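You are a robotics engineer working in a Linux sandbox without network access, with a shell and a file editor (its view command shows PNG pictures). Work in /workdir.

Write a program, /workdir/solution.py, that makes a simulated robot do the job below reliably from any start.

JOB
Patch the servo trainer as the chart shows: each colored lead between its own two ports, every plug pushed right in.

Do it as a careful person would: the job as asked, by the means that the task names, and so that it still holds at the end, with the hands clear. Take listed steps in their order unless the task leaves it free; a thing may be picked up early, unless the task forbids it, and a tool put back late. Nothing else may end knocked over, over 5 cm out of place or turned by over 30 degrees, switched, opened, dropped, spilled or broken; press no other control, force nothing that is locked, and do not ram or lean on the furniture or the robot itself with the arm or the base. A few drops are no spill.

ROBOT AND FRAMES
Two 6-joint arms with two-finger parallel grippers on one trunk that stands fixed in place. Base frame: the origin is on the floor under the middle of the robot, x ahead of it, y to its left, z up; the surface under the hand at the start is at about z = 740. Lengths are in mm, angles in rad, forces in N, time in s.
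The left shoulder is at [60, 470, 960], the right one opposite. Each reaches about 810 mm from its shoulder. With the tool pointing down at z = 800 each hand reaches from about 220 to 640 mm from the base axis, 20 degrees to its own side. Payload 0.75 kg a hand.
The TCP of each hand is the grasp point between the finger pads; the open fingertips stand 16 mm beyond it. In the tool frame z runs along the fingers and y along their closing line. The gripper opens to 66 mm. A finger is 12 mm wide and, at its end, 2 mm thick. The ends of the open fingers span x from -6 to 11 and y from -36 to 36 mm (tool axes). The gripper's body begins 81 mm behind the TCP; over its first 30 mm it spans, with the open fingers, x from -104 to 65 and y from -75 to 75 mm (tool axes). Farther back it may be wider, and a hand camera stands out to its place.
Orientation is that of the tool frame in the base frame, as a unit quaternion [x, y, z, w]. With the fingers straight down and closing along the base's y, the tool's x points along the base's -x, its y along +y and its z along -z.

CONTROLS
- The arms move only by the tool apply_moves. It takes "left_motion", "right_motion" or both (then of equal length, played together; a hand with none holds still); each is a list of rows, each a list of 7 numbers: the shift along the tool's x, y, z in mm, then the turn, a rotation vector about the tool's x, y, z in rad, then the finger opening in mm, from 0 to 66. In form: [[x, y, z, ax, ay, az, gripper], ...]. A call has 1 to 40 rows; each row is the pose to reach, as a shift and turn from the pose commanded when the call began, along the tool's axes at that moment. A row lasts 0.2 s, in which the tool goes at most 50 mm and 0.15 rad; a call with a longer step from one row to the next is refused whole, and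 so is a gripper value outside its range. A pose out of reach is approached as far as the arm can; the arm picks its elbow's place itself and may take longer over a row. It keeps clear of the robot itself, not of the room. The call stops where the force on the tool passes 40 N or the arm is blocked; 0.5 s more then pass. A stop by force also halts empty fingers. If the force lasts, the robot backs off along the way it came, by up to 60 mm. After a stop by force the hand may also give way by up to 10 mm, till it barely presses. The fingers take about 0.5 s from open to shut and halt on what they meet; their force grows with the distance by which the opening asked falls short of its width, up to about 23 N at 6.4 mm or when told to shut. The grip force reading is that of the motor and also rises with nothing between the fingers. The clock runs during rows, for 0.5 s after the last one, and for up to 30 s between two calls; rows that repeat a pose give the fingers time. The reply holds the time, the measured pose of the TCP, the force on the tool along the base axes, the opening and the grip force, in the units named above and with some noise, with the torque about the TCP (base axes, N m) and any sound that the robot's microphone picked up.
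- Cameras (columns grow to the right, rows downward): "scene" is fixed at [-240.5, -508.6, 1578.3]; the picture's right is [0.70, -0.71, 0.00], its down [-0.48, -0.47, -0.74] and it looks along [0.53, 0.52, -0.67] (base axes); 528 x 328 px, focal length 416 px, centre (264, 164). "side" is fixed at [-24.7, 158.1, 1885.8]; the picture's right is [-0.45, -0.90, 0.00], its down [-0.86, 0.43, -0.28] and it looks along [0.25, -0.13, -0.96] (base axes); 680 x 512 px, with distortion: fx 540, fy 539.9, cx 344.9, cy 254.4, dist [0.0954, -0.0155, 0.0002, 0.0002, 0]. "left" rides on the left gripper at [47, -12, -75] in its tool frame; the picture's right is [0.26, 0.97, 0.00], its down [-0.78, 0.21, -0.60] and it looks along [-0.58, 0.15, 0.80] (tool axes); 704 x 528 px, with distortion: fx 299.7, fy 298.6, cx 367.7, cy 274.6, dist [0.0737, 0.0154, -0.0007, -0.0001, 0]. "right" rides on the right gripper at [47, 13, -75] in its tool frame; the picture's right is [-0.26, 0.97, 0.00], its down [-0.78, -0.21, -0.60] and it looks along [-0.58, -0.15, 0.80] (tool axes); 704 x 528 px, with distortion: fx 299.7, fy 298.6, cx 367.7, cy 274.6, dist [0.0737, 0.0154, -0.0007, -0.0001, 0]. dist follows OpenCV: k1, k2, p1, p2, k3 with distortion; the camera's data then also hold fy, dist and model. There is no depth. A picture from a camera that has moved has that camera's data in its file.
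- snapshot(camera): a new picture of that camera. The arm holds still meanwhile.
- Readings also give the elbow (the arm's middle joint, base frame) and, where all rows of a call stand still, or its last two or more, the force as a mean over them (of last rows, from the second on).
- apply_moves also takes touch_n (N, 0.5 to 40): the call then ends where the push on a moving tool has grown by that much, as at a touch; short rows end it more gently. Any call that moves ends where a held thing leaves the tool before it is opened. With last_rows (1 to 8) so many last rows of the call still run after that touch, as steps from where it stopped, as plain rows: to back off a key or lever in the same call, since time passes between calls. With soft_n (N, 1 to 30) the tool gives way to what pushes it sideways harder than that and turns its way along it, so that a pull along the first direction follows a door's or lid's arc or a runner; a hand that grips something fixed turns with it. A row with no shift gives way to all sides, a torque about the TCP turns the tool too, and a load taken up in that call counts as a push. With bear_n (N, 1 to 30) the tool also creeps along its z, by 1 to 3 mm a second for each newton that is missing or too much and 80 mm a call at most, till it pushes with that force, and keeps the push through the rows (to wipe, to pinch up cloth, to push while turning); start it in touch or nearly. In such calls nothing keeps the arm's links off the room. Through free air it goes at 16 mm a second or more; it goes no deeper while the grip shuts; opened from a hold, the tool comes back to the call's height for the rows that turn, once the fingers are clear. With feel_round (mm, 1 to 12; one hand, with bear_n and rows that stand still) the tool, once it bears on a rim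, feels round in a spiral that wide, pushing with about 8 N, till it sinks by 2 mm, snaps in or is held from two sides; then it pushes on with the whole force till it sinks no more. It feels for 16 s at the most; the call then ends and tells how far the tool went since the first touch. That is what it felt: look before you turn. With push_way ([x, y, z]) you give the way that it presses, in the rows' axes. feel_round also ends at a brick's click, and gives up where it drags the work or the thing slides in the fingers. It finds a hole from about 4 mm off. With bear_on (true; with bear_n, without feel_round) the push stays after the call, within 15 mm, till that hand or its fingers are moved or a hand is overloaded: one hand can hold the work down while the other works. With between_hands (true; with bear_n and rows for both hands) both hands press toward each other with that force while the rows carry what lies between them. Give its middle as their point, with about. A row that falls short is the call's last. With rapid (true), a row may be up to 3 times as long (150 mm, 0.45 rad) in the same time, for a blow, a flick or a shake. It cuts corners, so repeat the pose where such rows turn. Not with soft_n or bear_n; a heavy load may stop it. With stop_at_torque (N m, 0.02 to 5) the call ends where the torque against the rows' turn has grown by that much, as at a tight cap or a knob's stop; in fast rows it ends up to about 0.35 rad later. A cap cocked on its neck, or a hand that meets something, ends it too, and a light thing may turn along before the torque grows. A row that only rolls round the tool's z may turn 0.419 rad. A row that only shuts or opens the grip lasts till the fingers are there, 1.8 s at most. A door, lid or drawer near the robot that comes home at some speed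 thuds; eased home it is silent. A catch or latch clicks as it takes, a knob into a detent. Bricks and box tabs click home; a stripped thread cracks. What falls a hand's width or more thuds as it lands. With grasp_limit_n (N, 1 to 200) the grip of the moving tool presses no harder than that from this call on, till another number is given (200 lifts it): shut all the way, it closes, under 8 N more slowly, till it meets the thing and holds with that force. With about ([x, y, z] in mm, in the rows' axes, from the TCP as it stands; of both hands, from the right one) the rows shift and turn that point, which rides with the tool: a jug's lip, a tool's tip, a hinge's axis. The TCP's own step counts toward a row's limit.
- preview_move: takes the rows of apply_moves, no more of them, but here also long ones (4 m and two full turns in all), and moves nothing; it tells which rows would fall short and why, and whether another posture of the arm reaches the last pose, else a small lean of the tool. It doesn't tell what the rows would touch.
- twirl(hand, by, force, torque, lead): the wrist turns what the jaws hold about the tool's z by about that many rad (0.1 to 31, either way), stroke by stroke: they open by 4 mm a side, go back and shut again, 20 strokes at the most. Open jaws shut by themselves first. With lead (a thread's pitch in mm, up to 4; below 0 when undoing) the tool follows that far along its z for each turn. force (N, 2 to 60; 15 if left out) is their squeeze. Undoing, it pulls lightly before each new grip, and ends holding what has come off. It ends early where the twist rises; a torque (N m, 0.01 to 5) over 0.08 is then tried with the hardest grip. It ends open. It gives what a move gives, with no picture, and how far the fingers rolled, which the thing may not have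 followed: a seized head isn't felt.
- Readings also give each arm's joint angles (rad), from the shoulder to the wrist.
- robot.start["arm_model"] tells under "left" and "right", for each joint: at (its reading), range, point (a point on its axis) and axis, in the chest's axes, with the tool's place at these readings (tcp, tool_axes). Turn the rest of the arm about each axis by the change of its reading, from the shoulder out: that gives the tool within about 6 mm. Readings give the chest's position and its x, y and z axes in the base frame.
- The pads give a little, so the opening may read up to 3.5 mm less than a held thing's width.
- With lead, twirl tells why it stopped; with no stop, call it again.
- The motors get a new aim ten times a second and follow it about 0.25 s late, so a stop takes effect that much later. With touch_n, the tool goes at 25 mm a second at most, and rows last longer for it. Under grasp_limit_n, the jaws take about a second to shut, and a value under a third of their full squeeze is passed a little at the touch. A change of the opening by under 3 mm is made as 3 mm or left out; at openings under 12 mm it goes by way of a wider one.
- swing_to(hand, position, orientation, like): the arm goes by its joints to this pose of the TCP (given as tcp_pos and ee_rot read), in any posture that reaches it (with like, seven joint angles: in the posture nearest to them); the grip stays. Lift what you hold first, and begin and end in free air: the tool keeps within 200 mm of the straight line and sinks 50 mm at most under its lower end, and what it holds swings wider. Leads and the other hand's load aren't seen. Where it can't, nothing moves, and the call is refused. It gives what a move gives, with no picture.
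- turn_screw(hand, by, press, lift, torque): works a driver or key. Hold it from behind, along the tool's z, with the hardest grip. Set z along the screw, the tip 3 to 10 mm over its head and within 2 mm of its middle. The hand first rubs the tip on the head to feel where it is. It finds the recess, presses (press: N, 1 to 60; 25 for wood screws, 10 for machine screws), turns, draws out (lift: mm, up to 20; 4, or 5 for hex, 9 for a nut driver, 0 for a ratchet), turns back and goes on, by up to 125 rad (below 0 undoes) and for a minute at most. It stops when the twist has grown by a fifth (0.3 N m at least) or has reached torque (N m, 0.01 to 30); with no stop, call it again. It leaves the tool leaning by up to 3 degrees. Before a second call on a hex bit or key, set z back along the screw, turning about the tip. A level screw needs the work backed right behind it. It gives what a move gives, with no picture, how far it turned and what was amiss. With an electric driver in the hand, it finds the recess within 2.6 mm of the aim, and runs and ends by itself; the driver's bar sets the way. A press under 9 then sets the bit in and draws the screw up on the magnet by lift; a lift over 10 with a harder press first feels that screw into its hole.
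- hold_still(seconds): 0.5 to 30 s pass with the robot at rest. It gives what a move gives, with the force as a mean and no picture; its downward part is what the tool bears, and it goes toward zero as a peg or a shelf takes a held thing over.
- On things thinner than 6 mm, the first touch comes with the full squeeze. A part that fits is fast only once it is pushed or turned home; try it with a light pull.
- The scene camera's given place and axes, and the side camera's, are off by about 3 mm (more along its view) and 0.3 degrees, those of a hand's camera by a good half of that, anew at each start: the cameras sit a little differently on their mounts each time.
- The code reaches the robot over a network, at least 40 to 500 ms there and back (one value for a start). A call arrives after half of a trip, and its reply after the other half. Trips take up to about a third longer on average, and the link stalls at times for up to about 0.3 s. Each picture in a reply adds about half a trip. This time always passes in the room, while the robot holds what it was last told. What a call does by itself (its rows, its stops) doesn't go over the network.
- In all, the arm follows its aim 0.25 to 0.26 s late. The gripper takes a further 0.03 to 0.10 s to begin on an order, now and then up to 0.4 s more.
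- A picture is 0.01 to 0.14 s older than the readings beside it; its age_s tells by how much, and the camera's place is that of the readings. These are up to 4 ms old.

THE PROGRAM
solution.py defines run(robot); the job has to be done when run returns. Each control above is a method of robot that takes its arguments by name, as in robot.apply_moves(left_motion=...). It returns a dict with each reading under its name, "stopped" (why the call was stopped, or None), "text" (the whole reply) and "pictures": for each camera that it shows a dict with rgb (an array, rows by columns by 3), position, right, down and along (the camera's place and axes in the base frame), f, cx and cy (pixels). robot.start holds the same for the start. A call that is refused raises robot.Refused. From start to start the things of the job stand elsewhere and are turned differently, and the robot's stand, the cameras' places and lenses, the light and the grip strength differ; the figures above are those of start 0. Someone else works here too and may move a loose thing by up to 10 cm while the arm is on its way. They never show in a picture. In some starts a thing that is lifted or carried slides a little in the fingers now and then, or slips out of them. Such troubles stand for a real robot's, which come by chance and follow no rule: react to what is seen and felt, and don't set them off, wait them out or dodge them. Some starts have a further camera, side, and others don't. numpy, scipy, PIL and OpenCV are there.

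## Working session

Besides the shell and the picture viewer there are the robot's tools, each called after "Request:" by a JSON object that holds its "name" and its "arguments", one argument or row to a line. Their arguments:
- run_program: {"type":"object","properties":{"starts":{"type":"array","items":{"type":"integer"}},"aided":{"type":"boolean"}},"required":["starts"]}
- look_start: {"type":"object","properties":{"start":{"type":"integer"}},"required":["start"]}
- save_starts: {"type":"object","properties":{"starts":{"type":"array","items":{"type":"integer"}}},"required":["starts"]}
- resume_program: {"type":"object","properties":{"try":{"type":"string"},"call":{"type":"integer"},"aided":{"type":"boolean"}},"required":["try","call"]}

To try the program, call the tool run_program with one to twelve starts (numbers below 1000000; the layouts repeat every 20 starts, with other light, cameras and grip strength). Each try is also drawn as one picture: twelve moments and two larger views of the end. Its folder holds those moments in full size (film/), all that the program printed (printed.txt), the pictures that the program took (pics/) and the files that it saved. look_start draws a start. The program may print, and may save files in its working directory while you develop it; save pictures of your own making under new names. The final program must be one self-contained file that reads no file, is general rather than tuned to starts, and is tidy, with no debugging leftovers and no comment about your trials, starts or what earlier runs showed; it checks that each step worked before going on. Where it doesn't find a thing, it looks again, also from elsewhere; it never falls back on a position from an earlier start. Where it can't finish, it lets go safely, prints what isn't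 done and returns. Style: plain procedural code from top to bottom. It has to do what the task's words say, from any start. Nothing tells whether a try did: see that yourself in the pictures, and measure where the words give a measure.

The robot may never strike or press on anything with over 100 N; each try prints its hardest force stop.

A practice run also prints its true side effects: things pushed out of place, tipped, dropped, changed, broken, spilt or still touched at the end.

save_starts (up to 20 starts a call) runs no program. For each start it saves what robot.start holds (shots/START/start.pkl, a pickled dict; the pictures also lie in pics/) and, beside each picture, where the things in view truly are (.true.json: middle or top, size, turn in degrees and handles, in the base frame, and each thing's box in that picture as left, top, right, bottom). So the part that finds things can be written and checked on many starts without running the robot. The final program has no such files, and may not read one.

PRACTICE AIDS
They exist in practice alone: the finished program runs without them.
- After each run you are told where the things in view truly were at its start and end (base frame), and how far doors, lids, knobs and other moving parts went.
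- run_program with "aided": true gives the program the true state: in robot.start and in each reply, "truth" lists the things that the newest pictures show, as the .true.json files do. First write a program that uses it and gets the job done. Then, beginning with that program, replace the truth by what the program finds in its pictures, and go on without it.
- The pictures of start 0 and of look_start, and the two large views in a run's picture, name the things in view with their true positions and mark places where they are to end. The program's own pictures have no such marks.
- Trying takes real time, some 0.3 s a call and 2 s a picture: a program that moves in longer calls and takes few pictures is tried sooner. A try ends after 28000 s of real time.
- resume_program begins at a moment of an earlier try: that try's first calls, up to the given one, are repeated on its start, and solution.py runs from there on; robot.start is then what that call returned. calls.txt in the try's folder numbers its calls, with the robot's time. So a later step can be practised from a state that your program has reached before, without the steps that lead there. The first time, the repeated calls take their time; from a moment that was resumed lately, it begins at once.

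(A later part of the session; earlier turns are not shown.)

```bash
cd /workdir; cat src/e_plug.py src/f_route.py
```

```text
# ---------------------------------------------------------------- seeing the plugs

HUES = {"red": (3, 19, 0.35), "orange": (-42, 21, 0.3), "yellow": (-82, 16, 0.35),
        "green": (-156, 36, 0.22), "blue": (122, 25, 0.5)}
COLORS = tuple(HUES) + ("black",)
BODY_R, BODY_HALF, PIN_R, PIN_TIP, TAIL = 7.0, 17.0, 3.0, 47.0, -27.0
SIDES, FRONT, REAR, PIN, TIP = range(5)


def ramp(x, low, high):
    return np.clip((x - low) / (high - low), 0, 1)


def color_masks(relative):
    """How much each pixel, given relative to the ground's color, looks like each lead."""
    level = np.log(np.maximum(relative, 0) + 0.035)
    red, blue = level[..., 0] - level[..., 1], level[..., 2] - level[..., 1]
    strength, hue, shade = np.hypot(red, blue), np.degrees(np.arctan2(blue, red)), relative.mean(-1)
    masks = {color: ramp(np.abs(wrap(hue - middle)), width + 4, width - 4) * ramp(strength, 0.6 * least, 1.4 * least)
             for color, (middle, width, least) in HUES.items()}
    hollow = cv2.morphologyEx(level[..., 0], cv2.MORPH_BLACKHAT, np.ones((45, 45), np.uint8))
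    deep = ramp(shade, 0.25, 0.15) * ramp(hollow + blue - red, 0.1, 0.3)
    dark = (ramp(shade, 0.65, 0.45) * np.maximum(ramp(blue - red, 0.0, 0.15), deep)
            * ramp(strength, 0.75, 0.55) * (1 - masks["green"]))
    ridge = cv2.morphologyEx(level.max(-1), cv2.MORPH_BLACKHAT, np.ones((7, 7), np.uint8))
    colored = cv2.dilate(np.max(list(masks.values()), axis=0), np.ones((7, 7), np.uint8))
    masks["black"] = np.maximum(dark, ramp(ridge, 0.25, 0.55) * (1 - colored))
    return {color: mask.astype(np.float32) for color, mask in masks.items()}


def add_colors(view):
    """Add the colors relative to the table's, and a mask for each lead, to a view."""
    if "masks" in view:
        return
    rgb = cv2.GaussianBlur(view["rgb"], (0, 0), 0.6)
    x, y = np.meshgrid(np.arange(-270, -15, 6), np.arange(-480, 480, 6))
    uv = project(view, carry(S["trainer"], np.stack([x, y, 0 * x], -1)))
    table = sample(rgb, uv[sample(view["clear"], uv, 0.0) > 0.99])
    table = table[np.isfinite(table).all(1)]
    if len(table) > 80:
        S[view["hand"]]["table"] = np.median(table[table.sum(1) >= np.median(table.sum(1))], axis=0)
    view["relative"] = rgb / S[view["hand"]]["table"]
    view["masks"], view["signals"] = color_masks(view["relative"]), {}


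def color_signal(view, color):
    """A picture that is high on this lead and, for the bright colors, zero on the table and its shadows."""
    relative = view["relative"]
    if color == "black":
        return -0.5 * np.log(relative.mean(2) + 0.1)
    hue = np.radians(HUES[color][0])
    return relative @ np.float32([np.cos(hue), -np.cos(hue) - np.sin(hue), np.sin(hue)]) / (relative.mean(2) + 0.3)


def body_section():
    """Points round the body's section, a square with round corners, and their outward ways."""
    angles = np.arange(72) * np.pi / 36
    ring = np.c_[0 * angles, np.cos(angles), np.sin(angles)]
    ring *= 6.85 / (np.abs(ring) ** 3.6).sum(1, keepdims=True) ** (1 / 3.6)
    outs = ring * np.abs(ring) ** 1.6
    return ring, outs / np.linalg.norm(outs, axis=1, keepdims=True)


SECTION, SECTION_OUTS = body_section()


def plug_outline(eye):
    """Points of a plug's outline as seen from eye, with their outward ways, their tangents and their parts."""
    toward, away = np.arctan2(eye[2], eye[1]), np.hypot(eye[1], eye[2])
    axis, rows = np.array([1.0, 0, 0]), []
    facing = (SECTION_OUTS * (eye - SECTION)).sum(1) > 0
    first = int(np.argmax(facing & ~np.roll(facing, 1)))
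    last = first + facing.sum() - 1
    for k, side in ((first, -1), (last % 72, 1)):
        rows += [[x * axis + SECTION[k], SECTION_OUTS[k], axis, [SIDES] * 3] for x in np.linspace(-15, 15, 12)]
        angle = toward + side * np.arccos(min(PIN_R / away, 1.0))
        out = np.array([0, np.cos(angle), np.sin(angle)])
        rows += [[x * axis + PIN_R * out, out, axis, [PIN] * 3] for x in np.linspace(22, 43, 8)]
    for end in (-1, 1):
        low, high = (last, first + 72) if end * eye[0] > BODY_HALF else (first, last)
        for k in (low + (high - low) * np.linspace(0.07, 0.93, 15)).round().astype(int) % 72:
            rows.append([end * (BODY_HALF - 0.4) * axis + 0.965 * SECTION[k], end * axis,
                         SECTION_OUTS[k, [0, 2, 1]] * [0, -1, 1], [FRONT if end > 0 else REAR] * 3])
    ball = (PIN_TIP - 2.7) * axis
    across = np.array([0, -np.sin(toward), np.cos(toward)])
    ahead = np.cross(across, eye - ball) / np.linalg.norm(eye - ball)
    ahead *= np.sign(ahead[0])
    for angle in np.linspace(-0.6, 0.6, 5):
        out = ahead * np.cos(angle) + across * np.sin(angle)
        rows.append([ball + PIN_R * out, out, across * np.cos(angle) - ahead * np.sin(angle), [TIP] * 3])
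    points, outs, ways, parts = np.array(rows, float).transpose(1, 0, 2)
    parts, rays = parts[:, 0], points - eye
    nearest = points - rays * ((points[:, 1:] * rays[:, 1:]).sum(1) / (rays[:, 1:] ** 2).sum(1))[:, None]
    off_axis = np.hypot(nearest[:, 1], nearest[:, 2])
    hidden = (parts == REAR) & (off_axis < 4.6) | (parts == FRONT) & (off_axis < 3.6) & (eye[0] > BODY_HALF)
    hidden |= (parts >= PIN) & (points[:, 0] - rays[:, 0] * BODY_R / away < BODY_HALF + 2)
    return points[~hidden], outs[~hidden], ways[~hidden], parts[~hidden]


def outline_in_view(view, color, signal, plug, span):
    """Match a plug's outline to the picture: points, their pixels, normals and parts, and how many are in sight."""
    points, outs, ways, parts = plug_outline((inv(plug) @ view["pose"])[:3, 3])
    uv, along, across = project(view, carry(plug, [points, points + 0.1 * ways, points + 0.1 * outs]))
    normals = (along - uv)[:, ::-1] * [-1, 1] / (np.linalg.norm(along - uv, axis=1)[:, None] + 1e-9)
    normals *= np.sign(((across - uv) * normals).sum(1))[:, None]
    clear = sample(view["clear"], uv, 0.0) > 0.99
    offset, peak, _, ok = edge_search(-signal, uv, normals, span)
    ok &= (peak > 0.035) & (sample(view["masks"][color], uv + (offset[:, None] - 2.5) * normals, 0.0) > 0.25)
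    dark_offset, dark_peak, level, dark_ok = darker = edge_search(view["gray"], uv, normals, span)
    sharp = dark_ok & (dark_peak > np.maximum(0.13 * level, 5)) & (parts == REAR) & ~(ok & (peak * level > dark_peak))
    offset, ok = np.where(sharp, dark_offset, offset), (ok | sharp) & (parts < PIN)
    if span <= 4:
        lighter = edge_search(-view["gray"], uv, normals, span)
        pin_offset, pin_peak, _, pin_ok = np.where(dark_peak > 0.7 * lighter[1], darker, lighter)
        offset = np.where(parts >= PIN, pin_offset, offset)
        ok |= (parts >= PIN) & (pin_ok > 0) & (pin_peak > 3)
    ok &= clear
    return points[ok], (uv + offset[:, None] * normals)[ok], normals[ok], parts[ok], int((clear & (parts < PIN)).sum())


def fit_plug(view, color, first, spread, spans, pin_weight=0.1, plug=None):
    """Fit a plug's pose to its outline; spread is the doubt of first along and about its three axes."""
    add_colors(view)
    if color not in view["signals"]:
        view["signals"][color] = color_signal(view, color)
    plug, bloom = first if plug is None else plug, 0.0
    weights = 1.0 / np.r_[spread, 0.5] ** 2
    for span in spans:
        points, target, normals, parts, in_sight = outline_in_view(view, color, view["signals"][color], plug, span)
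        for _ in range(3):
            here, *moved = project(view, carry(plug, points + 0.01 * np.eye(4, 3, -1)[:, None]))
            slope = ((moved - here) * normals).sum(-1).T * 100
            miss = ((here - target) * normals).sum(1) + bloom * (parts < PIN)
            jac = np.c_[slope, np.cross(points, slope), parts < PIN]
            trust = np.where(parts >= PIN, pin_weight, 1.0) / (1 + (miss * 2.5 / span) ** 2) / span ** 2
            step = np.linalg.solve(jac.T @ (jac * trust[:, None]) + np.diag(weights),
                                   -jac.T @ (miss * trust) - weights * np.r_[untwist(inv(first) @ plug), bloom])
            plug, bloom = plug @ twist(step), bloom + step[6]
    sides, front, rear, pin, tip = np.bincount(parts[np.abs(miss) < 1.3].astype(int), minlength=5).tolist()
    return {"pose": plug, "color": color, "hits": sides + front + rear, "share": (sides + front + rear) / max(in_sight, 1),
            "ends": front + rear, "rear": rear, "pin": pin + tip, "tip": tip}


def hits_box(eye, points, low, high):
    """Which rays from eye through the points pass through a box."""
    rays = np.where(np.abs(points - eye) < 1e-6, 1e-6, points - eye)
    a, b = (np.array(low) - eye) / rays, (np.array(high) - eye) / rays
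    return np.minimum(a, b).max(-1) < np.maximum(a, b).min(-1)


MAP_STEP = 1.5
MAP_X, MAP_Y = np.meshgrid(np.arange(-360, 120, MAP_STEP), np.arange(-680, 680, MAP_STEP), indexing="ij")


def on_map(layer, points):
    return sample(layer, (points[..., 1::-1] - [MAP_Y[0, 0], MAP_X[0, 0]]) / MAP_STEP, 0.0)


def flat_masks(view, height):
    """The leads' masks laid onto a level plane over the table, and where the view shows that plane."""
    add_colors(view)
    eye = (inv(S["trainer"]) @ view["pose"])[:3, 3]
    grid = np.stack([MAP_X, MAP_Y, np.full_like(MAP_X, height)], -1)
    near = np.hypot(MAP_X - eye[0], MAP_Y - eye[1]) < 1.6 * eye[2]
    uv = np.full(MAP_X.shape + (2,), -9.0)
    uv[near] = project(view, carry(S["trainer"], grid[near]))
    shown = sample(view["clear"], uv, 0.0) > 0.5
    for box in [((0, -BOX_SIZE[1], height - 1), BOX_SIZE)] + [plugged_box(port) for port in S["plugged"]]:
        shown[shown] = ~hits_box(eye, grid[shown], *box)
    return {color: sample(mask, uv, 0.0) * shown for color, mask in view["masks"].items()}, shown


def plugs_on_table(view, colors=COLORS, known=()):
    """The plugs that lie on the table in this picture, in the base frame; the known ones are looked for in their places too."""
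    flats = flat_masks(view, BODY_R)[0]
    along, across = np.meshgrid(np.arange(-15, 15.1, 3), np.arange(-5, 5.1, 2.5))
    body = np.c_[along.ravel(), across.ravel()]
    flanks = np.array([(a, b) for a in np.arange(-15, 15.1, 5) for b in (-13.0, 13.0)])
    shoulders = np.array([(a, b) for a in (-26.0, 26.0) for b in (-7.0, 7.0)])
    tries = np.stack(np.meshgrid(np.arange(-8, 9), np.arange(-8, 9), np.arange(0, 180, 7.5)), -1).reshape(-1, 3)
    cos, sin = np.cos(np.radians(tries[:, 2:])), np.sin(np.radians(tries[:, 2:]))
    plugs = []

    def filled(flat, i, j, marks):
        return sample(flat, np.stack([j + tries[:, 1:2] + (sin * marks[:, 0] + cos * marks[:, 1]) / MAP_STEP,
                                      i + tries[:, :1] + (cos * marks[:, 0] - sin * marks[:, 1]) / MAP_STEP], -1), 0.0).mean(1)

    for color in colors:
        flat = flats[color]
        thick = cv2.GaussianBlur(flat, (0, 0), 4.0 / MAP_STEP) - 0.7 * cv2.GaussianBlur(flat, (0, 0), 20.0 / MAP_STEP)
        for _ in range(8):
            i, j = np.unravel_index(thick.argmax(), thick.shape)
            if thick[i, j] < 0.4:
                break
            thick[max(i - 12, 0):i + 13, max(j - 12, 0):j + 13] = 0
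            score = filled(flat, i, j, body) - 0.6 * filled(flat, i, j, flanks) - 0.3 * filled(flat, i, j, shoulders)
            if score.max() < 0.35:
                continue
            di, dj, yaw = tries[score.argmax()]
            guess = shift(MAP_X[i, j] + di * MAP_STEP, MAP_Y[i, j] + dj * MAP_STEP, BODY_R) @ turn("z", yaw)
            plug = settle_plug(view, color, S["trainer"] @ guess)
            if plug and all(apart(plug["pose"], other["pose"]) > 12 for other in plugs):
                plugs.append(plug)
    for old in known:
        if all(apart(old["pose"], other["pose"]) > 12 for other in plugs):
            if on_map(flats[old["color"]], carry(local(old["pose"]), np.c_[body, 0 * body[:, 0]])).mean() > 0.3:
                plugs += filter(None, [settle_plug(view, old["color"], old["pose"])])
    return plugs


def cord_score(view, color, plug):
    """How much the picture shows a cord behind this plug, and none where its pin would end."""
    def band(stations, width):
        uv = project(view, carry(plug, [[[a, b, -1] for b in np.linspace(-width, width, 21)] for a in stations]))
        shown = sample(view["clear"], uv[:, 7], 0.0) > 0.5
        return (sample(view["masks"][color], uv, 0.0).max(1) - 0.5) @ shown / len(stations)

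    stations, width = (np.arange(54, 76, 2.0), 12) if color == "black" else (np.arange(26, 46, 2.0), 5)
    return band(-stations, width) - band(stations, width)


def settle_plug(view, color, guess):
    """Fit a plug that lies on the table, and tell which way its pin points."""
    size = view["f"][0] / apart(guess, view["pose"])
    wide = max(int(5 * size), 5)
    plug = fit_plug(view, color, guess, (10, 10, 0.5, 0.02, 0.01, 0.3), (wide, max(wide // 2, 5), 5))["pose"]
    score = cord_score(view, color, plug)
    plug = plug @ turn("z", 180 * (score < 0))
    fit = fit_plug(view, color, plug, (5, 5, 1.0, 0.06, 0.03, 0.2), (4, 3, 2, 2))
    fit.update(sure=abs(score), size=size)
    x, y = fit["pose"][:2, 3]
    plausible = fit["hits"] >= 20 and fit["share"] > (0.5 if size > 1.6 else 0.62) and fit["ends"] >= 4 and x > STAND_X + 2 and abs(y) < 610
    return fit if plausible else None


# ---------------------------------------------------------------- keeping clear

FINGER_SECTIONS = np.array([(-80, -26, 18, 7, 30), (-55, -31, 28, 7, 30), (-35, -22, 16, 5, 26), (0, -9, 10, 1.5, 10),
                            (16, -3, 7, 0, 2)])
HAND_BLOCKS = (((-40, -75, -110), (28, 75, -75)), ((35, -28, -100), (62, 28, -68)),
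               ((-118, -22, -140), (-40, 22, -85)), ((-40, -45, -200), (40, 45, -110)))
FIXTURES = (((0, -BOX_SIZE[1], -10), BOX_SIZE), ((35, -358, -10), (65, 358, 12)),
            ((52, -300, 0), (106, -247, 122)), ((135, -600, 0), (400, 600, 300)))
STAND_X, STAND_Z = 180.0, 840.0
HAND_Y, ELBOW_Y, ELBOW_X = 600.0, 520.0, -130.0


def block_points(low, high, step):
    axes = [np.linspace(a, b, int((b - a) / step) + 2) for a, b in zip(low, high)]
    return np.stack(np.meshgrid(*axes), -1).reshape(-1, 3)


def finger_points():
    rows = []
    for z in np.linspace(-80, 16, 17):
        front, back, inner, outer = (np.interp(z, FINGER_SECTIONS[:, 0], column) for column in FINGER_SECTIONS.T[1:])
        rows += [(x, y, z) for x in np.linspace(front, back, 4) for y in (inner, outer)]
    return np.array(rows)


BODY_POINTS = np.concatenate([block_points(low, high, 15) for low, high in HAND_BLOCKS])
FINGER_POINTS = finger_points()


def box_distance(points, low, high):
    beyond = np.maximum(np.subtract(low, points), np.subtract(points, high))
    return (np.linalg.norm(np.maximum(beyond, 0), axis=1) + np.minimum(beyond.max(1), 0)).min(initial=50.0)


def plugged_box(port):
    return (TAIL - BODY_HALF - 4, PORT_Y[port] - 8, PORT_Z - 8), (0, PORT_Y[port] + 8, PORT_Z + 8)


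def clearance(hand, q, opening, floor=-5.0, held=None):
    """The arm's least distance from the trainer, its plugs, the stand and the walls, and its fingers' from floor."""
    fingers = np.r_[on_finger(FINGER_POINTS, 1, opening), on_finger(FINGER_POINTS, -1, opening)]
    if held is not None:
        fingers = np.r_[fingers, carry(held, [(x, 0, 0) for x in (TAIL, 0, BODY_HALF, 32, PIN_TIP + 3)])]
    points, tool = np.r_[fingers, BODY_POINTS], true_pose(hand, q)
    local = carry(inv(S["trainer"]) @ tool, points)
    gaps = [local[:len(fingers), 2].min() - floor, local[len(fingers):, 2].min() - 18]
    near = local[(local[:, 0] > -80) & (local[:, 2] < 320)]
    gaps += [box_distance(near, *box) for box in FIXTURES + tuple(plugged_box(port) for port in S["plugged"])]
    by_motors, _, (_, _, elbow, *_) = arm_chain(hand, q)
    for frame in (tool, by_motors):
        placed = carry(frame, points)
        gaps += [np.maximum(placed[:, 0] - STAND_X, placed[:, 2] - STAND_Z).min(), HAND_Y - np.abs(placed[:, 1]).max()]
    return min(gaps + [ELBOW_Y - abs(elbow[1]), elbow[0] - ELBOW_X])


def route(hand, start, goal, lift, step):
    """Postures from start to goal: the wrist's joints turn evenly while the TCP goes over an arch of this height."""
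    first, last = motor_pose(hand, start)[:3, 3], motor_pose(hand, goal)[:3, 3]
    turning = np.abs(goal - start)[3:].sum()
    count = int(max((np.linalg.norm(last - first) + 2 * lift) / step, turning / 0.14)) + 2
    q, path = start, []
    for u in np.arange(1, count) / count:
        point = first + u * (last - first) + [0, 0, lift * np.sin(np.pi * u) ** 0.5]
        q = np.r_[q[:3], (start + u * (goal - start))[3:]]
        for _ in range(5):
            miss = point - motor_pose(hand, q)[:3, 3]
            jac = jacobian(hand, q)[:, :3]
            q[:3] += np.clip(np.linalg.solve(jac.T @ jac + 100 * np.eye(3), jac.T @ miss), -0.2, 0.2)
            q[2] = np.clip(q[2], 0.6, 2.9)
        path.append(q)
    return path + [goal]


def best_route(hand, start, goal, opening, step=40, held=None):
    """The lowest route that keeps clear, with its least clearance."""
    def room(q):
        return clearance(hand, q, opening, 20, held)

    wanted, best = min(room(start), room(goal), 15) - 1, None
    for lift in (0, 25, 60) if held is not None else (0, 25, 60, 120, 180):
        path = route(hand, start, goal, lift, step)
        least = min(room(q) for q in path)
        if best is None or least > best[1] + 1:
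            best = path, least
        if least >= wanted:
            break
    return best


def parking(hand):
    return joints_for(hand, tool_at([290, SIDE[hand] * 490, 1030], 0, 10))


def rise(hand):
    """Draw the hand straight up from wherever it is low."""
    here = hand_pose(hand)
    height = TABLE_Z + 110 - here[2, 3]
    if height > 10:
        go(hand, shift(0, 0, height) @ here, 15, rest=0)


def park(hand):
    if np.abs(S[hand]["q"] - parking(hand)).max() > 0.2:
        rise(hand)
        if not follow(hand, best_route(hand, S[hand]["q"], parking(hand), 66)[0], rest=0):
            swing(hand, parking(hand))


def travel(hand, goal, grip):
    """Take an empty hand to a posture, once the other hand is out of the way."""
    park(OTHER[hand])
    for _ in range(2):
        path, least = best_route(hand, S[hand]["q"], goal, max(grip, S[hand]["opening"]))
        if least > 0 and follow(hand, path, grip):
            return True
        say("travel failed", least)  #D
        park(hand)
        set_grip(hand, grip)
    return False


def look_at(point, distance, tilts=(-7, 8, 22), yaws=(0,), hands=HANDS):
    """A picture with this point of the trainer's frame in its clear part, from the handiest side, or None."""
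    point = carry(S["trainer"], point)
    options = []
    for hand, share, tilt, yaw, roll in itertools.product(hands, (1.0, 0.8, 0.65), tilts, yaws, (0, 15, 30)):
        tool = tool_at(np.zeros(3), yaw, tilt, -SIDE[hand] * roll) @ turn("z", SIDE[hand] * 15)
        tool[:3, 3] = point - carry(tool @ S[hand]["mount"], np.array([0, -0.51, 0.86]) * distance * share)
        q = posture(hand, tool)
        if q is not None:
            cost = strain(q) + 10 * (1 - share) + abs(tilt - tilts[0]) / 15 + roll / 15 + abs(yaw - yaws[0]) / 30
            options.append((cost + np.abs(q - S[hand]["q"])[:3].max(), hand, q))
    for _, hand, q in sorted(options, key=lambda option: option[0]):
        if clearance(hand, q, 66, 60) > 15:
            return look(hand) if travel(hand, q, 66) else None
    return None
```

```bash
cd /workdir; cat src/g_start.py src/h_chart.py src/i_plan.py
```

```text
# ---------------------------------------------------------------- getting bearings

BEARING_POSES = ((-210, 150, 260, -15, 40), (-140, 100, 190, -30, 40), (-120, 150, 130, 15, 35), (-190, 250, 110, -45, 20),
                 (-140, 330, 140, -80, 25), (-190, 100, 100, 0, 5), (-130, 80, 125, 60, 30))


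def likely_trainers(pictures):
    fits = []
    for picture in pictures:
        view = make_view(picture)
        for guess in trainer_guesses(view):
            fits.append((track_trainer(view, inv(view["pose"]) @ guess, (3, 2, 2), (5.0, 0.005))["hits"], guess))
    return [guess for _, guess in sorted(fits, key=lambda fit: -fit[0])]


def learn_hand(hand):
    """Look at the trainer from several postures to learn where this hand truly is."""
    views, found = [], 0
    for x, y, z, yaw, tilt in BEARING_POSES:
        place = [S["trainer"][0, 3] + x, SIDE[hand] * y, TABLE_Z + z]
        q = posture(hand, tool_at(place, SIDE[hand] * yaw, tilt))
        if q is None or clearance(hand, q, 66, 40) < 10 or not travel(hand, q, 66):
            continue
        views.append(look(hand))
        fit = sight_trainer(views[-1], S["trainer"], 0.05 if found else 0.13)
        say(hand, "sight", fit["hits"], round(fit["share"], 2))  #D
        if add_sight(views[-1], fit):
            found += 1
            calibrate()
        elif not found and len(views) == 2:
            break
    if found < 3:
        return False
    off = find_fingers(views)
    miss = calibrate()
    say(hand, off, miss, S["trainer"][:3, 3], S[hand]["errors"] * np.repeat([57.3, 57.3, 1, 57.3], 3))  #D
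    return True


def get_bearings(robot):
    """Find the trainer and calibrate both hands on it."""
    for hand in HANDS:
        set_up_arm(hand, robot.start)
    take_readings(robot.start)
    for hand in HANDS:
        swing(hand, parking(hand))
    pictures = [robot.start["pictures"][name] for name in ("side", "scene") if name in robot.start["pictures"]]
    for attempt in range(4):
        if attempt:
            camera = ("scene", "left", "right")[attempt - 1]
            pictures = [S["robot"].snapshot(camera=camera)["pictures"][camera]]
        S["trainer"], S["sights"] = likely_trainers(pictures)[0], []
        say("trainer guess", S["trainer"][:3, 3])  #D
        if all(learn_hand(hand) for hand in HANDS):
            return True
        for hand in HANDS:
            S[hand]["errors"] = np.zeros(12)
            swing(hand, parking(hand))
    return False


# ---------------------------------------------------------------- the chart

CHART_X, CHART_Z = 245.0, 190.0


def wiring_in(view):
    """Each color's two ports, from the chart's row of dots, which is spaced like the ports; None if unreadable."""
    y, z = np.meshgrid(np.arange(450, -450, -1.0), np.arange(CHART_Z + 170, CHART_Z - 130, -1.0))
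    uv = project(view, carry(S["trainer"], np.stack([np.full_like(y, CHART_X), y, z], -1)))
    rgb = cv2.GaussianBlur(sample(view["rgb"], uv, 0.0), (0, 0), 1.2) + 5
    ink = rgb / cv2.morphologyEx(rgb, cv2.MORPH_CLOSE, np.ones((25, 25), np.uint8))
    ink[sample(view["clear"], uv, 0.0) < 0.99] = 1.0
    red, blue = ink[..., 0] - ink[..., 1], ink[..., 2] - ink[..., 1]
    hue = np.degrees(np.arctan2(blue, red))
    nearest = np.argmin([np.abs(wrap(hue - middle)) for middle, _, _ in HUES.values()], axis=0)
    marks = [cv2.morphologyEx(((nearest == k) & (np.hypot(red, blue) > 0.17)).astype(np.uint8), cv2.MORPH_OPEN,
                              np.ones((3, 3), np.uint8)) for k in range(len(HUES))]
    rows, columns = y.shape
    lines = []
    for slope in np.arange(-0.16, 0.161, 0.005):
        across = np.clip((np.arange(rows)[:, None] + slope * (np.arange(columns) - columns / 2)).round().astype(int), 0, rows - 1)
        sheared = np.array([mark[across, np.arange(columns)] for mark in marks])
        runs = (sheared[..., 1:] > sheared[..., :-1]).sum(-1)
        for row in np.flatnonzero((runs == 2).all(0) & (sheared.sum(-1) < 45).all(0)):
            lines.append((int(sheared[:, row].sum()), sheared[:, row], ink[across[row], np.arange(columns)].mean(1)))
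    for _, profiles, shade in sorted(lines, key=lambda item: -item[0])[:20]:
        dots = sorted((np.mean(run), color) for profile, color in zip(profiles, HUES)
                      for run in ndimage.value_indices(ndimage.label(profile)[0], ignore_value=0).values())
        if len(dots) != 10:
            continue
        at, fits = np.array([column for column, _ in dots]), []
        for black in itertools.combinations(range(12), 2):
            others = np.delete(np.arange(12), black)
            a, b, c = np.linalg.lstsq(np.c_[PORT_Y[others], np.ones(10), -at * PORT_Y[others]], at, rcond=None)[0]
            expected = (a * PORT_Y + b) / (c * PORT_Y + 1)
            if np.interp(expected[list(black)], np.arange(columns), shade).max() < 0.6:
                fits.append((np.abs(expected[others] - at).max(), black, others))
        if fits and min(fit[0] for fit in fits) < 3.5:
            _, black, others = min(fits, key=lambda fit: fit[0])
            return {"black": black, **{color: tuple(int(port) for port, dot in zip(others, dots) if dot[1] == color)
                                       for color in HUES}}
    return None


def read_chart():
    """Look at the chart, from other places too if need be, till two readings agree."""
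    readings = []
    for y, distance, z in ((-40, 400, 0), (40, 400, 0), (0, 450, -30), (-120, 450, 0), (120, 450, 0), (0, 350, 30)):
        view = look_at((CHART_X, y, CHART_Z + z), distance, tilts=(60, 50, 70))
        wiring = view and wiring_in(view)
        if wiring and wiring in readings:
            return wiring
        readings += [wiring] if wiring else []
    return readings[0] if len(readings) == 1 else None


# ---------------------------------------------------------------- what lies where

def free_ports(color):
    return [port for port in S["wiring"][color] if port not in S["plugged"]]


def lying(color):
    return [plug for plug in S["lying"] if plug["color"] == color]


def cord_length(color):
    return np.ptp(PORT_Y[list(S["wiring"][color])]) + 180


def note_table(view):
    """Bring the map of the cords and the list of loose plugs up to date with a picture."""
    if view is None:
        return
    flats, shown = flat_masks(view, 4.0)
    for color in COLORS:
        S["cords"][color][shown] = flats[color][shown]
    found = plugs_on_table(view, [color for color in COLORS if free_ports(color)], S["lying"])
    for plug in S["lying"]:
        outline = carry(local(plug["pose"]), block_points((-20, -9, 0), (20, 9, 0), 8))
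        again = [new for new in found if new["color"] == plug["color"] and apart(new["pose"], plug["pose"]) < 25]
        for new in again:
            vote = new["sure"] + 0.8 * plug["sure"] * (new["pose"][:3, 0] @ plug["pose"][:3, 0])
            new.update(pose=new["pose"] @ turn("z", 180 * (vote < 0)), sure=min(abs(vote), 1.0))
        if not again and on_map(shown.astype(np.float32), outline).min() < 0.5:
            found.append({**plug, "view": None})
    found = [{"view": view, **plug} for plug in found]
    found.sort(key=lambda plug: -(plug["share"] + min(plug["sure"], 0.5) + 0.3 * (plug["view"] is view)))
    S["lying"] = [plug for color in COLORS
                  for plug in [plug for plug in found if plug["color"] == color][:len(free_ports(color))]]


def forget(plug):
    S["lying"] = [other for other in S["lying"] if other is not plug]


def litter(color, points):
    """The share of these points of the trainer's frame on which other leads lie."""
    return np.max([on_map(S["cords"][other], points) for other in COLORS if other != color], axis=0).mean(-1)


def missing():
    return {color for color in COLORS if len(lying(color)) < len(free_ports(color))}


def search_table(near, everywhere=False):
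    """Look over the table, the nearest places first, till every loose plug is known."""
    rounds = (([(x, y) for x in (-230, -70) for y in (-400, -150, 150, 400)], 400, (-7, 8, 22)),
              ([(x, y) for x in (-30, -150, -260) for y in (-480, -280, -60, 60, 280, 480)], 300, (22, 8, -7)))
    for spots, distance, tilts in rounds:
        while spots and (everywhere or missing() - S["sought"]):
            near = min(spots, key=lambda spot: np.hypot(spot[0] - near[0], spot[1] - near[1]))
            spots.remove(near)
            note_table(look_at((*near, 0), distance, tilts))
        everywhere = False
    S["sought"] = missing()
    say("search done; missing", missing())  #D


# ---------------------------------------------------------------- planning

OPEN, HOVER, GATE_DEPTH, GATE_RISE, DETOUR = 22.0, 45.0, -60.0, 25.0, 10.0


def all_grasps():
    """Ways to take a lying plug, as the tool's pose in its frame, with the lowest fingertip just over the table."""
    grasps = []
    for (station, a), (tilt, b), roll, flip in itertools.product(
            ((-3, 0), (4, 1), (-9, 1.5), (32, 7)), ((25, 0), (15, 0.5), (35, 4), (5, 3)), (0, 10, -10, 20, -20, 28, -28), (0, 180)):
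        t, r = np.radians(tilt), np.radians(abs(roll))
        bite = (BODY_R - 0.5 - 5 * np.sin(t) * np.cos(r) - 10.5 * np.sin(r)) / (np.cos(t) * np.cos(r))
        if bite > 0.9:
            grasps.append({"tool": tool_at([station, 0, 0], flip, tilt, roll) @ shift(-2, 0, bite - 16), "station": station,
                           "name": (station, tilt, roll, flip), "cost": a + b + 1.5 * (abs(roll) / 10) ** 1.7,
                           "direct": not flip and station < BODY_HALF and abs(roll) <= 10})
    return grasps


GRASPS = all_grasps()


def levelled(plug):
    return pose(pos=plug[:3, 3]) @ turn("z", heading(plug))


def pinched(held):
    """A plug's pose in the tool's frame once the fingers have squared it up, its z toward the wrist."""
    pitch = np.degrees(np.arctan2(-held[2, 0], held[0, 0]))
    return shift(held[0, 3], 0, held[2, 3]) @ turn("y", pitch) @ turn("x", 180 * (abs(pitch) < 90))


def port_pose(port, trainer=None):
    return (S["trainer"] if trainer is None else trainer) @ shift(0, PORT_Y[port], PORT_Z)


def tool_for(socket, held, roll, depth, aside=0.0, above=0.0):
    """The tool's pose that puts the held plug's tip this deep into a port."""
    return socket @ shift(depth - PIN_TIP, aside, above) @ turn("x", roll) @ inv(held)


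def way_in(hand, held, port):
    """The cost and the roll of the best way for this hand to bring the held plug into a port, or None."""
    options = []
    for roll in (0, 10, -10, 20, -20):
        gate = posture(hand, tool_for(port_pose(port), held, roll, GATE_DEPTH, 0, GATE_RISE))
        deep = posture(hand, tool_for(port_pose(port), held, roll, 20))
        if gate is not None and deep is not None:
            options.append((max(strain(gate), strain(deep)) + abs(roll) / 10, roll, deep))
    for cost, roll, deep in sorted(options, key=lambda option: option[0]):
        if clearance(hand, deep, OPEN) > 2:
            return cost, roll
    return None


def best_grasp(color, plug, port, limit=np.inf, grasps=GRASPS, hands=HANDS):
    """The cheapest grasp of a lying plug; it is direct if the same grip can take the plug into the port."""
    plug, best, ways = levelled(plug), None, {}
    crowding = {station: 25 * litter(color, carry(local(plug), block_points((station - 8, -14, 0), (station + 8, 14, 0), 2)))
                for station in {grasp["station"] for grasp in grasps}}
    ranked = [(grasp["cost"] + crowding[grasp["station"]] + 3 * S["tried"].count((color, grasp["name"])), grasp) for grasp in grasps]
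    for base, grasp in sorted(ranked, key=lambda item: item[0]):
        for hand in hands if base + DETOUR * (not grasp["direct"]) < limit else ():
            tool = plug @ grasp["tool"]
            low = posture(hand, tool)
            high = None if low is None else posture(hand, shift(0, 0, HOVER) @ tool)
            if high is None:
                continue
            key = (hand,) + grasp["name"][:2]
            if grasp["direct"] and key not in ways:
                ways[key] = way_in(hand, pinched(inv(grasp["tool"])), port)
            way = grasp["direct"] and ways[key]
            cost = base + max(strain(low), strain(high)) + (min(way[0], DETOUR) if way else DETOUR)
            if cost < limit:
                gap = min(clearance(hand, low, OPEN), clearance(hand, high, OPEN))
                cost += max(4 - gap, 0)
                if gap > 1 and cost < limit:
                    best, limit = {"cost": cost, "hand": hand, "grasp": grasp, "tool": tool, "direct": bool(way)}, cost
    return best


def spot_cost(color, spots):
    """How ill-suited these places of the trainer's frame are for a loose plug to lie."""
    spots = np.asarray(spots, float)
    around = spots[..., None, :2] + block_points((-24, -24, 0), (24, 24, 0), 4)[::2, :2]
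    under_ports = np.clip(spots[..., 0] + 130, 0, None) * (np.abs(spots[..., 1]) < BOX_SIZE[1] + 40)
    by_stand = np.clip(STAND_X + 90 - S["trainer"][0, 3] - spots[..., 0], 0, None)
    return 20 * litter(color, around) + under_ports / 6 + by_stand / 15


def best_lane(plug, mate, port):
    """How far from the face to carry a plug so that its loose mate is dragged to a good place: cost, lane, place."""
    start, options = local(plug["pose"])[:2, 3], []
    for lane in np.arange(GATE_DEPTH - PIN_TIP, STAND_X + 115 - S["trainer"][0, 3], -50):
        end, length = local(mate["pose"])[:2, 3], cord_length(plug["color"]) + 35
        for a, b in itertools.pairwise([start, (lane, PORT_Y[port]), (-30, PORT_Y[port])]):
            for point in np.linspace(a, b, 20):
                end = point + (end - point) * min(1, length / (np.linalg.norm(end - point) + 1e-6))
        dragged = np.linalg.norm(end - local(mate["pose"])[:2, 3]) > 15
        options.append((float(spot_cost(plug["color"], end)) * dragged - lane / 60 - 2, lane, end))
    return min(options, key=lambda option: option[0])


def harm(plug, port):
    """What filling this port now does to loose plugs: it may shut them in, or pin down a cord that must move."""
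    total = 0.0
    for other in S["lying"]:
        x, y = local(other["pose"])[:2, 3] - [0, PORT_Y[port]]
        if other is not plug and abs(y) < 55:
            total += 50 if x > -90 else 4 if x > -150 else 0
        if other["color"] != plug["color"] and all(y * (PORT_Y[own] - PORT_Y[port]) < 0 for own in S["wiring"][other["color"]]):
            beneath = block_points((-140, PORT_Y[port] - 10, 0), (-10, PORT_Y[port] + 10, 0), 2)
            total += 8 * (on_map(S["cords"][other["color"]], beneath).mean() > 0.015)
    return total


def next_job():
    """The loose plug to take next with its port; aside is set if it only has to be moved out of the way."""
    jobs = []
    for plug in S["lying"]:
        color, (x, y) = plug["color"], local(plug["pose"])[:2, 3]
        mate = next((other for other in lying(color) if other is not plug), None)
        for port in free_ports(color):
            job = {"plug": plug, "port": port, "lane": GATE_DEPTH - PIN_TIP, "mate": mate, "aside": False}
            cost = abs(y - PORT_Y[port]) / 150 - x / 60 + 4 * S["setbacks"].count(color) - 12 * (len(free_ports(color)) == 1)
            cost -= 6 * ramp(plug["pose"][0, 3], STAND_X + 80, STAND_X + 40)
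            if mate:
                drag_cost, job["lane"], job["end"] = best_lane(plug, mate, port)
                twin = sum(S["wiring"][color]) - port
                cost += drag_cost + 12 * ((job["end"][1] - PORT_Y[port]) * (PORT_Y[twin] - PORT_Y[port]) < 0)
            jobs.append((cost + harm(plug, port), job))
            if x > -90 and abs(y) < BOX_SIZE[1] + 25:
                jobs.append((cost + 40, {**job, "aside": True}))
    best, least = None, np.inf
    for cost, job in sorted(jobs, key=lambda item: item[0]):
        plan = best_grasp(job["plug"]["color"], job["plug"]["pose"], job["port"], least - cost) if cost < least else None
        if plan:
            best, least = {**job, **plan}, cost + plan["cost"]
    return best


def best_spot(hand, held, job):
    """The tool's pose for laying the held plug where it can be taken straight to its port, or at least nearer to that."""
    color, port, start = job["plug"]["color"], job["port"], local(hand_pose(hand) @ held)
    grid = np.array(list(itertools.product((-110, -135, -160, -190), range(-440, 441, 40), range(-150, 181, 30))), float)
    costs = (spot_cost(color, grid) + np.hypot(*(grid[:, :2] - start[:2, 3]).T) / 100
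             + np.abs(grid[:, 1] - PORT_Y[port]) / 150 + np.abs(wrap(grid[:, 2] - heading(start))) / 45)
    tails = grid[:, :2] + TAIL * np.c_[np.cos(np.radians(grid[:, 2])), np.sin(np.radians(grid[:, 2]))]
    for anchor in set(S["wiring"][color]) & set(S["plugged"]):
        costs[np.hypot(tails[:, 0] + 60, tails[:, 1] - PORT_Y[anchor]) > cord_length(color) - 45] = np.inf
    if job["mate"]:
        mate = local(job["mate"]["pose"])[:2, 3]
        x, y = (grid[:, :2] - mate).T
        costs += np.maximum(np.abs(wrap(grid[:, 2] - np.degrees(np.arctan2(y, x)))) - 30, 0) / 10
        costs += np.maximum(np.linalg.norm(start[:2, 3] - mate) - np.hypot(x, y), 0) / 20
    fingers = np.r_[on_finger(FINGER_POINTS, 1, 17), on_finger(FINGER_POINTS, -1, 17)]
    best, least = None, np.inf
    for k in np.argsort(costs):
        spot = S["trainer"] @ shift(grid[k, 0], grid[k, 1], BODY_R + 1) @ turn("z", grid[k, 2])
        for roll in (0, 15, -15) if costs[k] < least else ():
            tool = spot @ turn("x", roll) @ inv(held)
            tool = shift(0, 0, max(1 - carry(local(tool), fingers)[:, 2].min(), 0)) @ tool
            low, high = posture(hand, tool), posture(hand, shift(0, 0, HOVER) @ tool)
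            if low is not None and high is not None and clearance(hand, low, OPEN) > 3:
                cost = costs[k] + strain(low) + abs(roll) / 15
                onward = best_grasp(color, spot, port, min(least - cost, DETOUR))
                cost += onward["cost"] if onward else DETOUR + 5
                if cost < least:
                    best, least = tool, cost
                break
    return best
```

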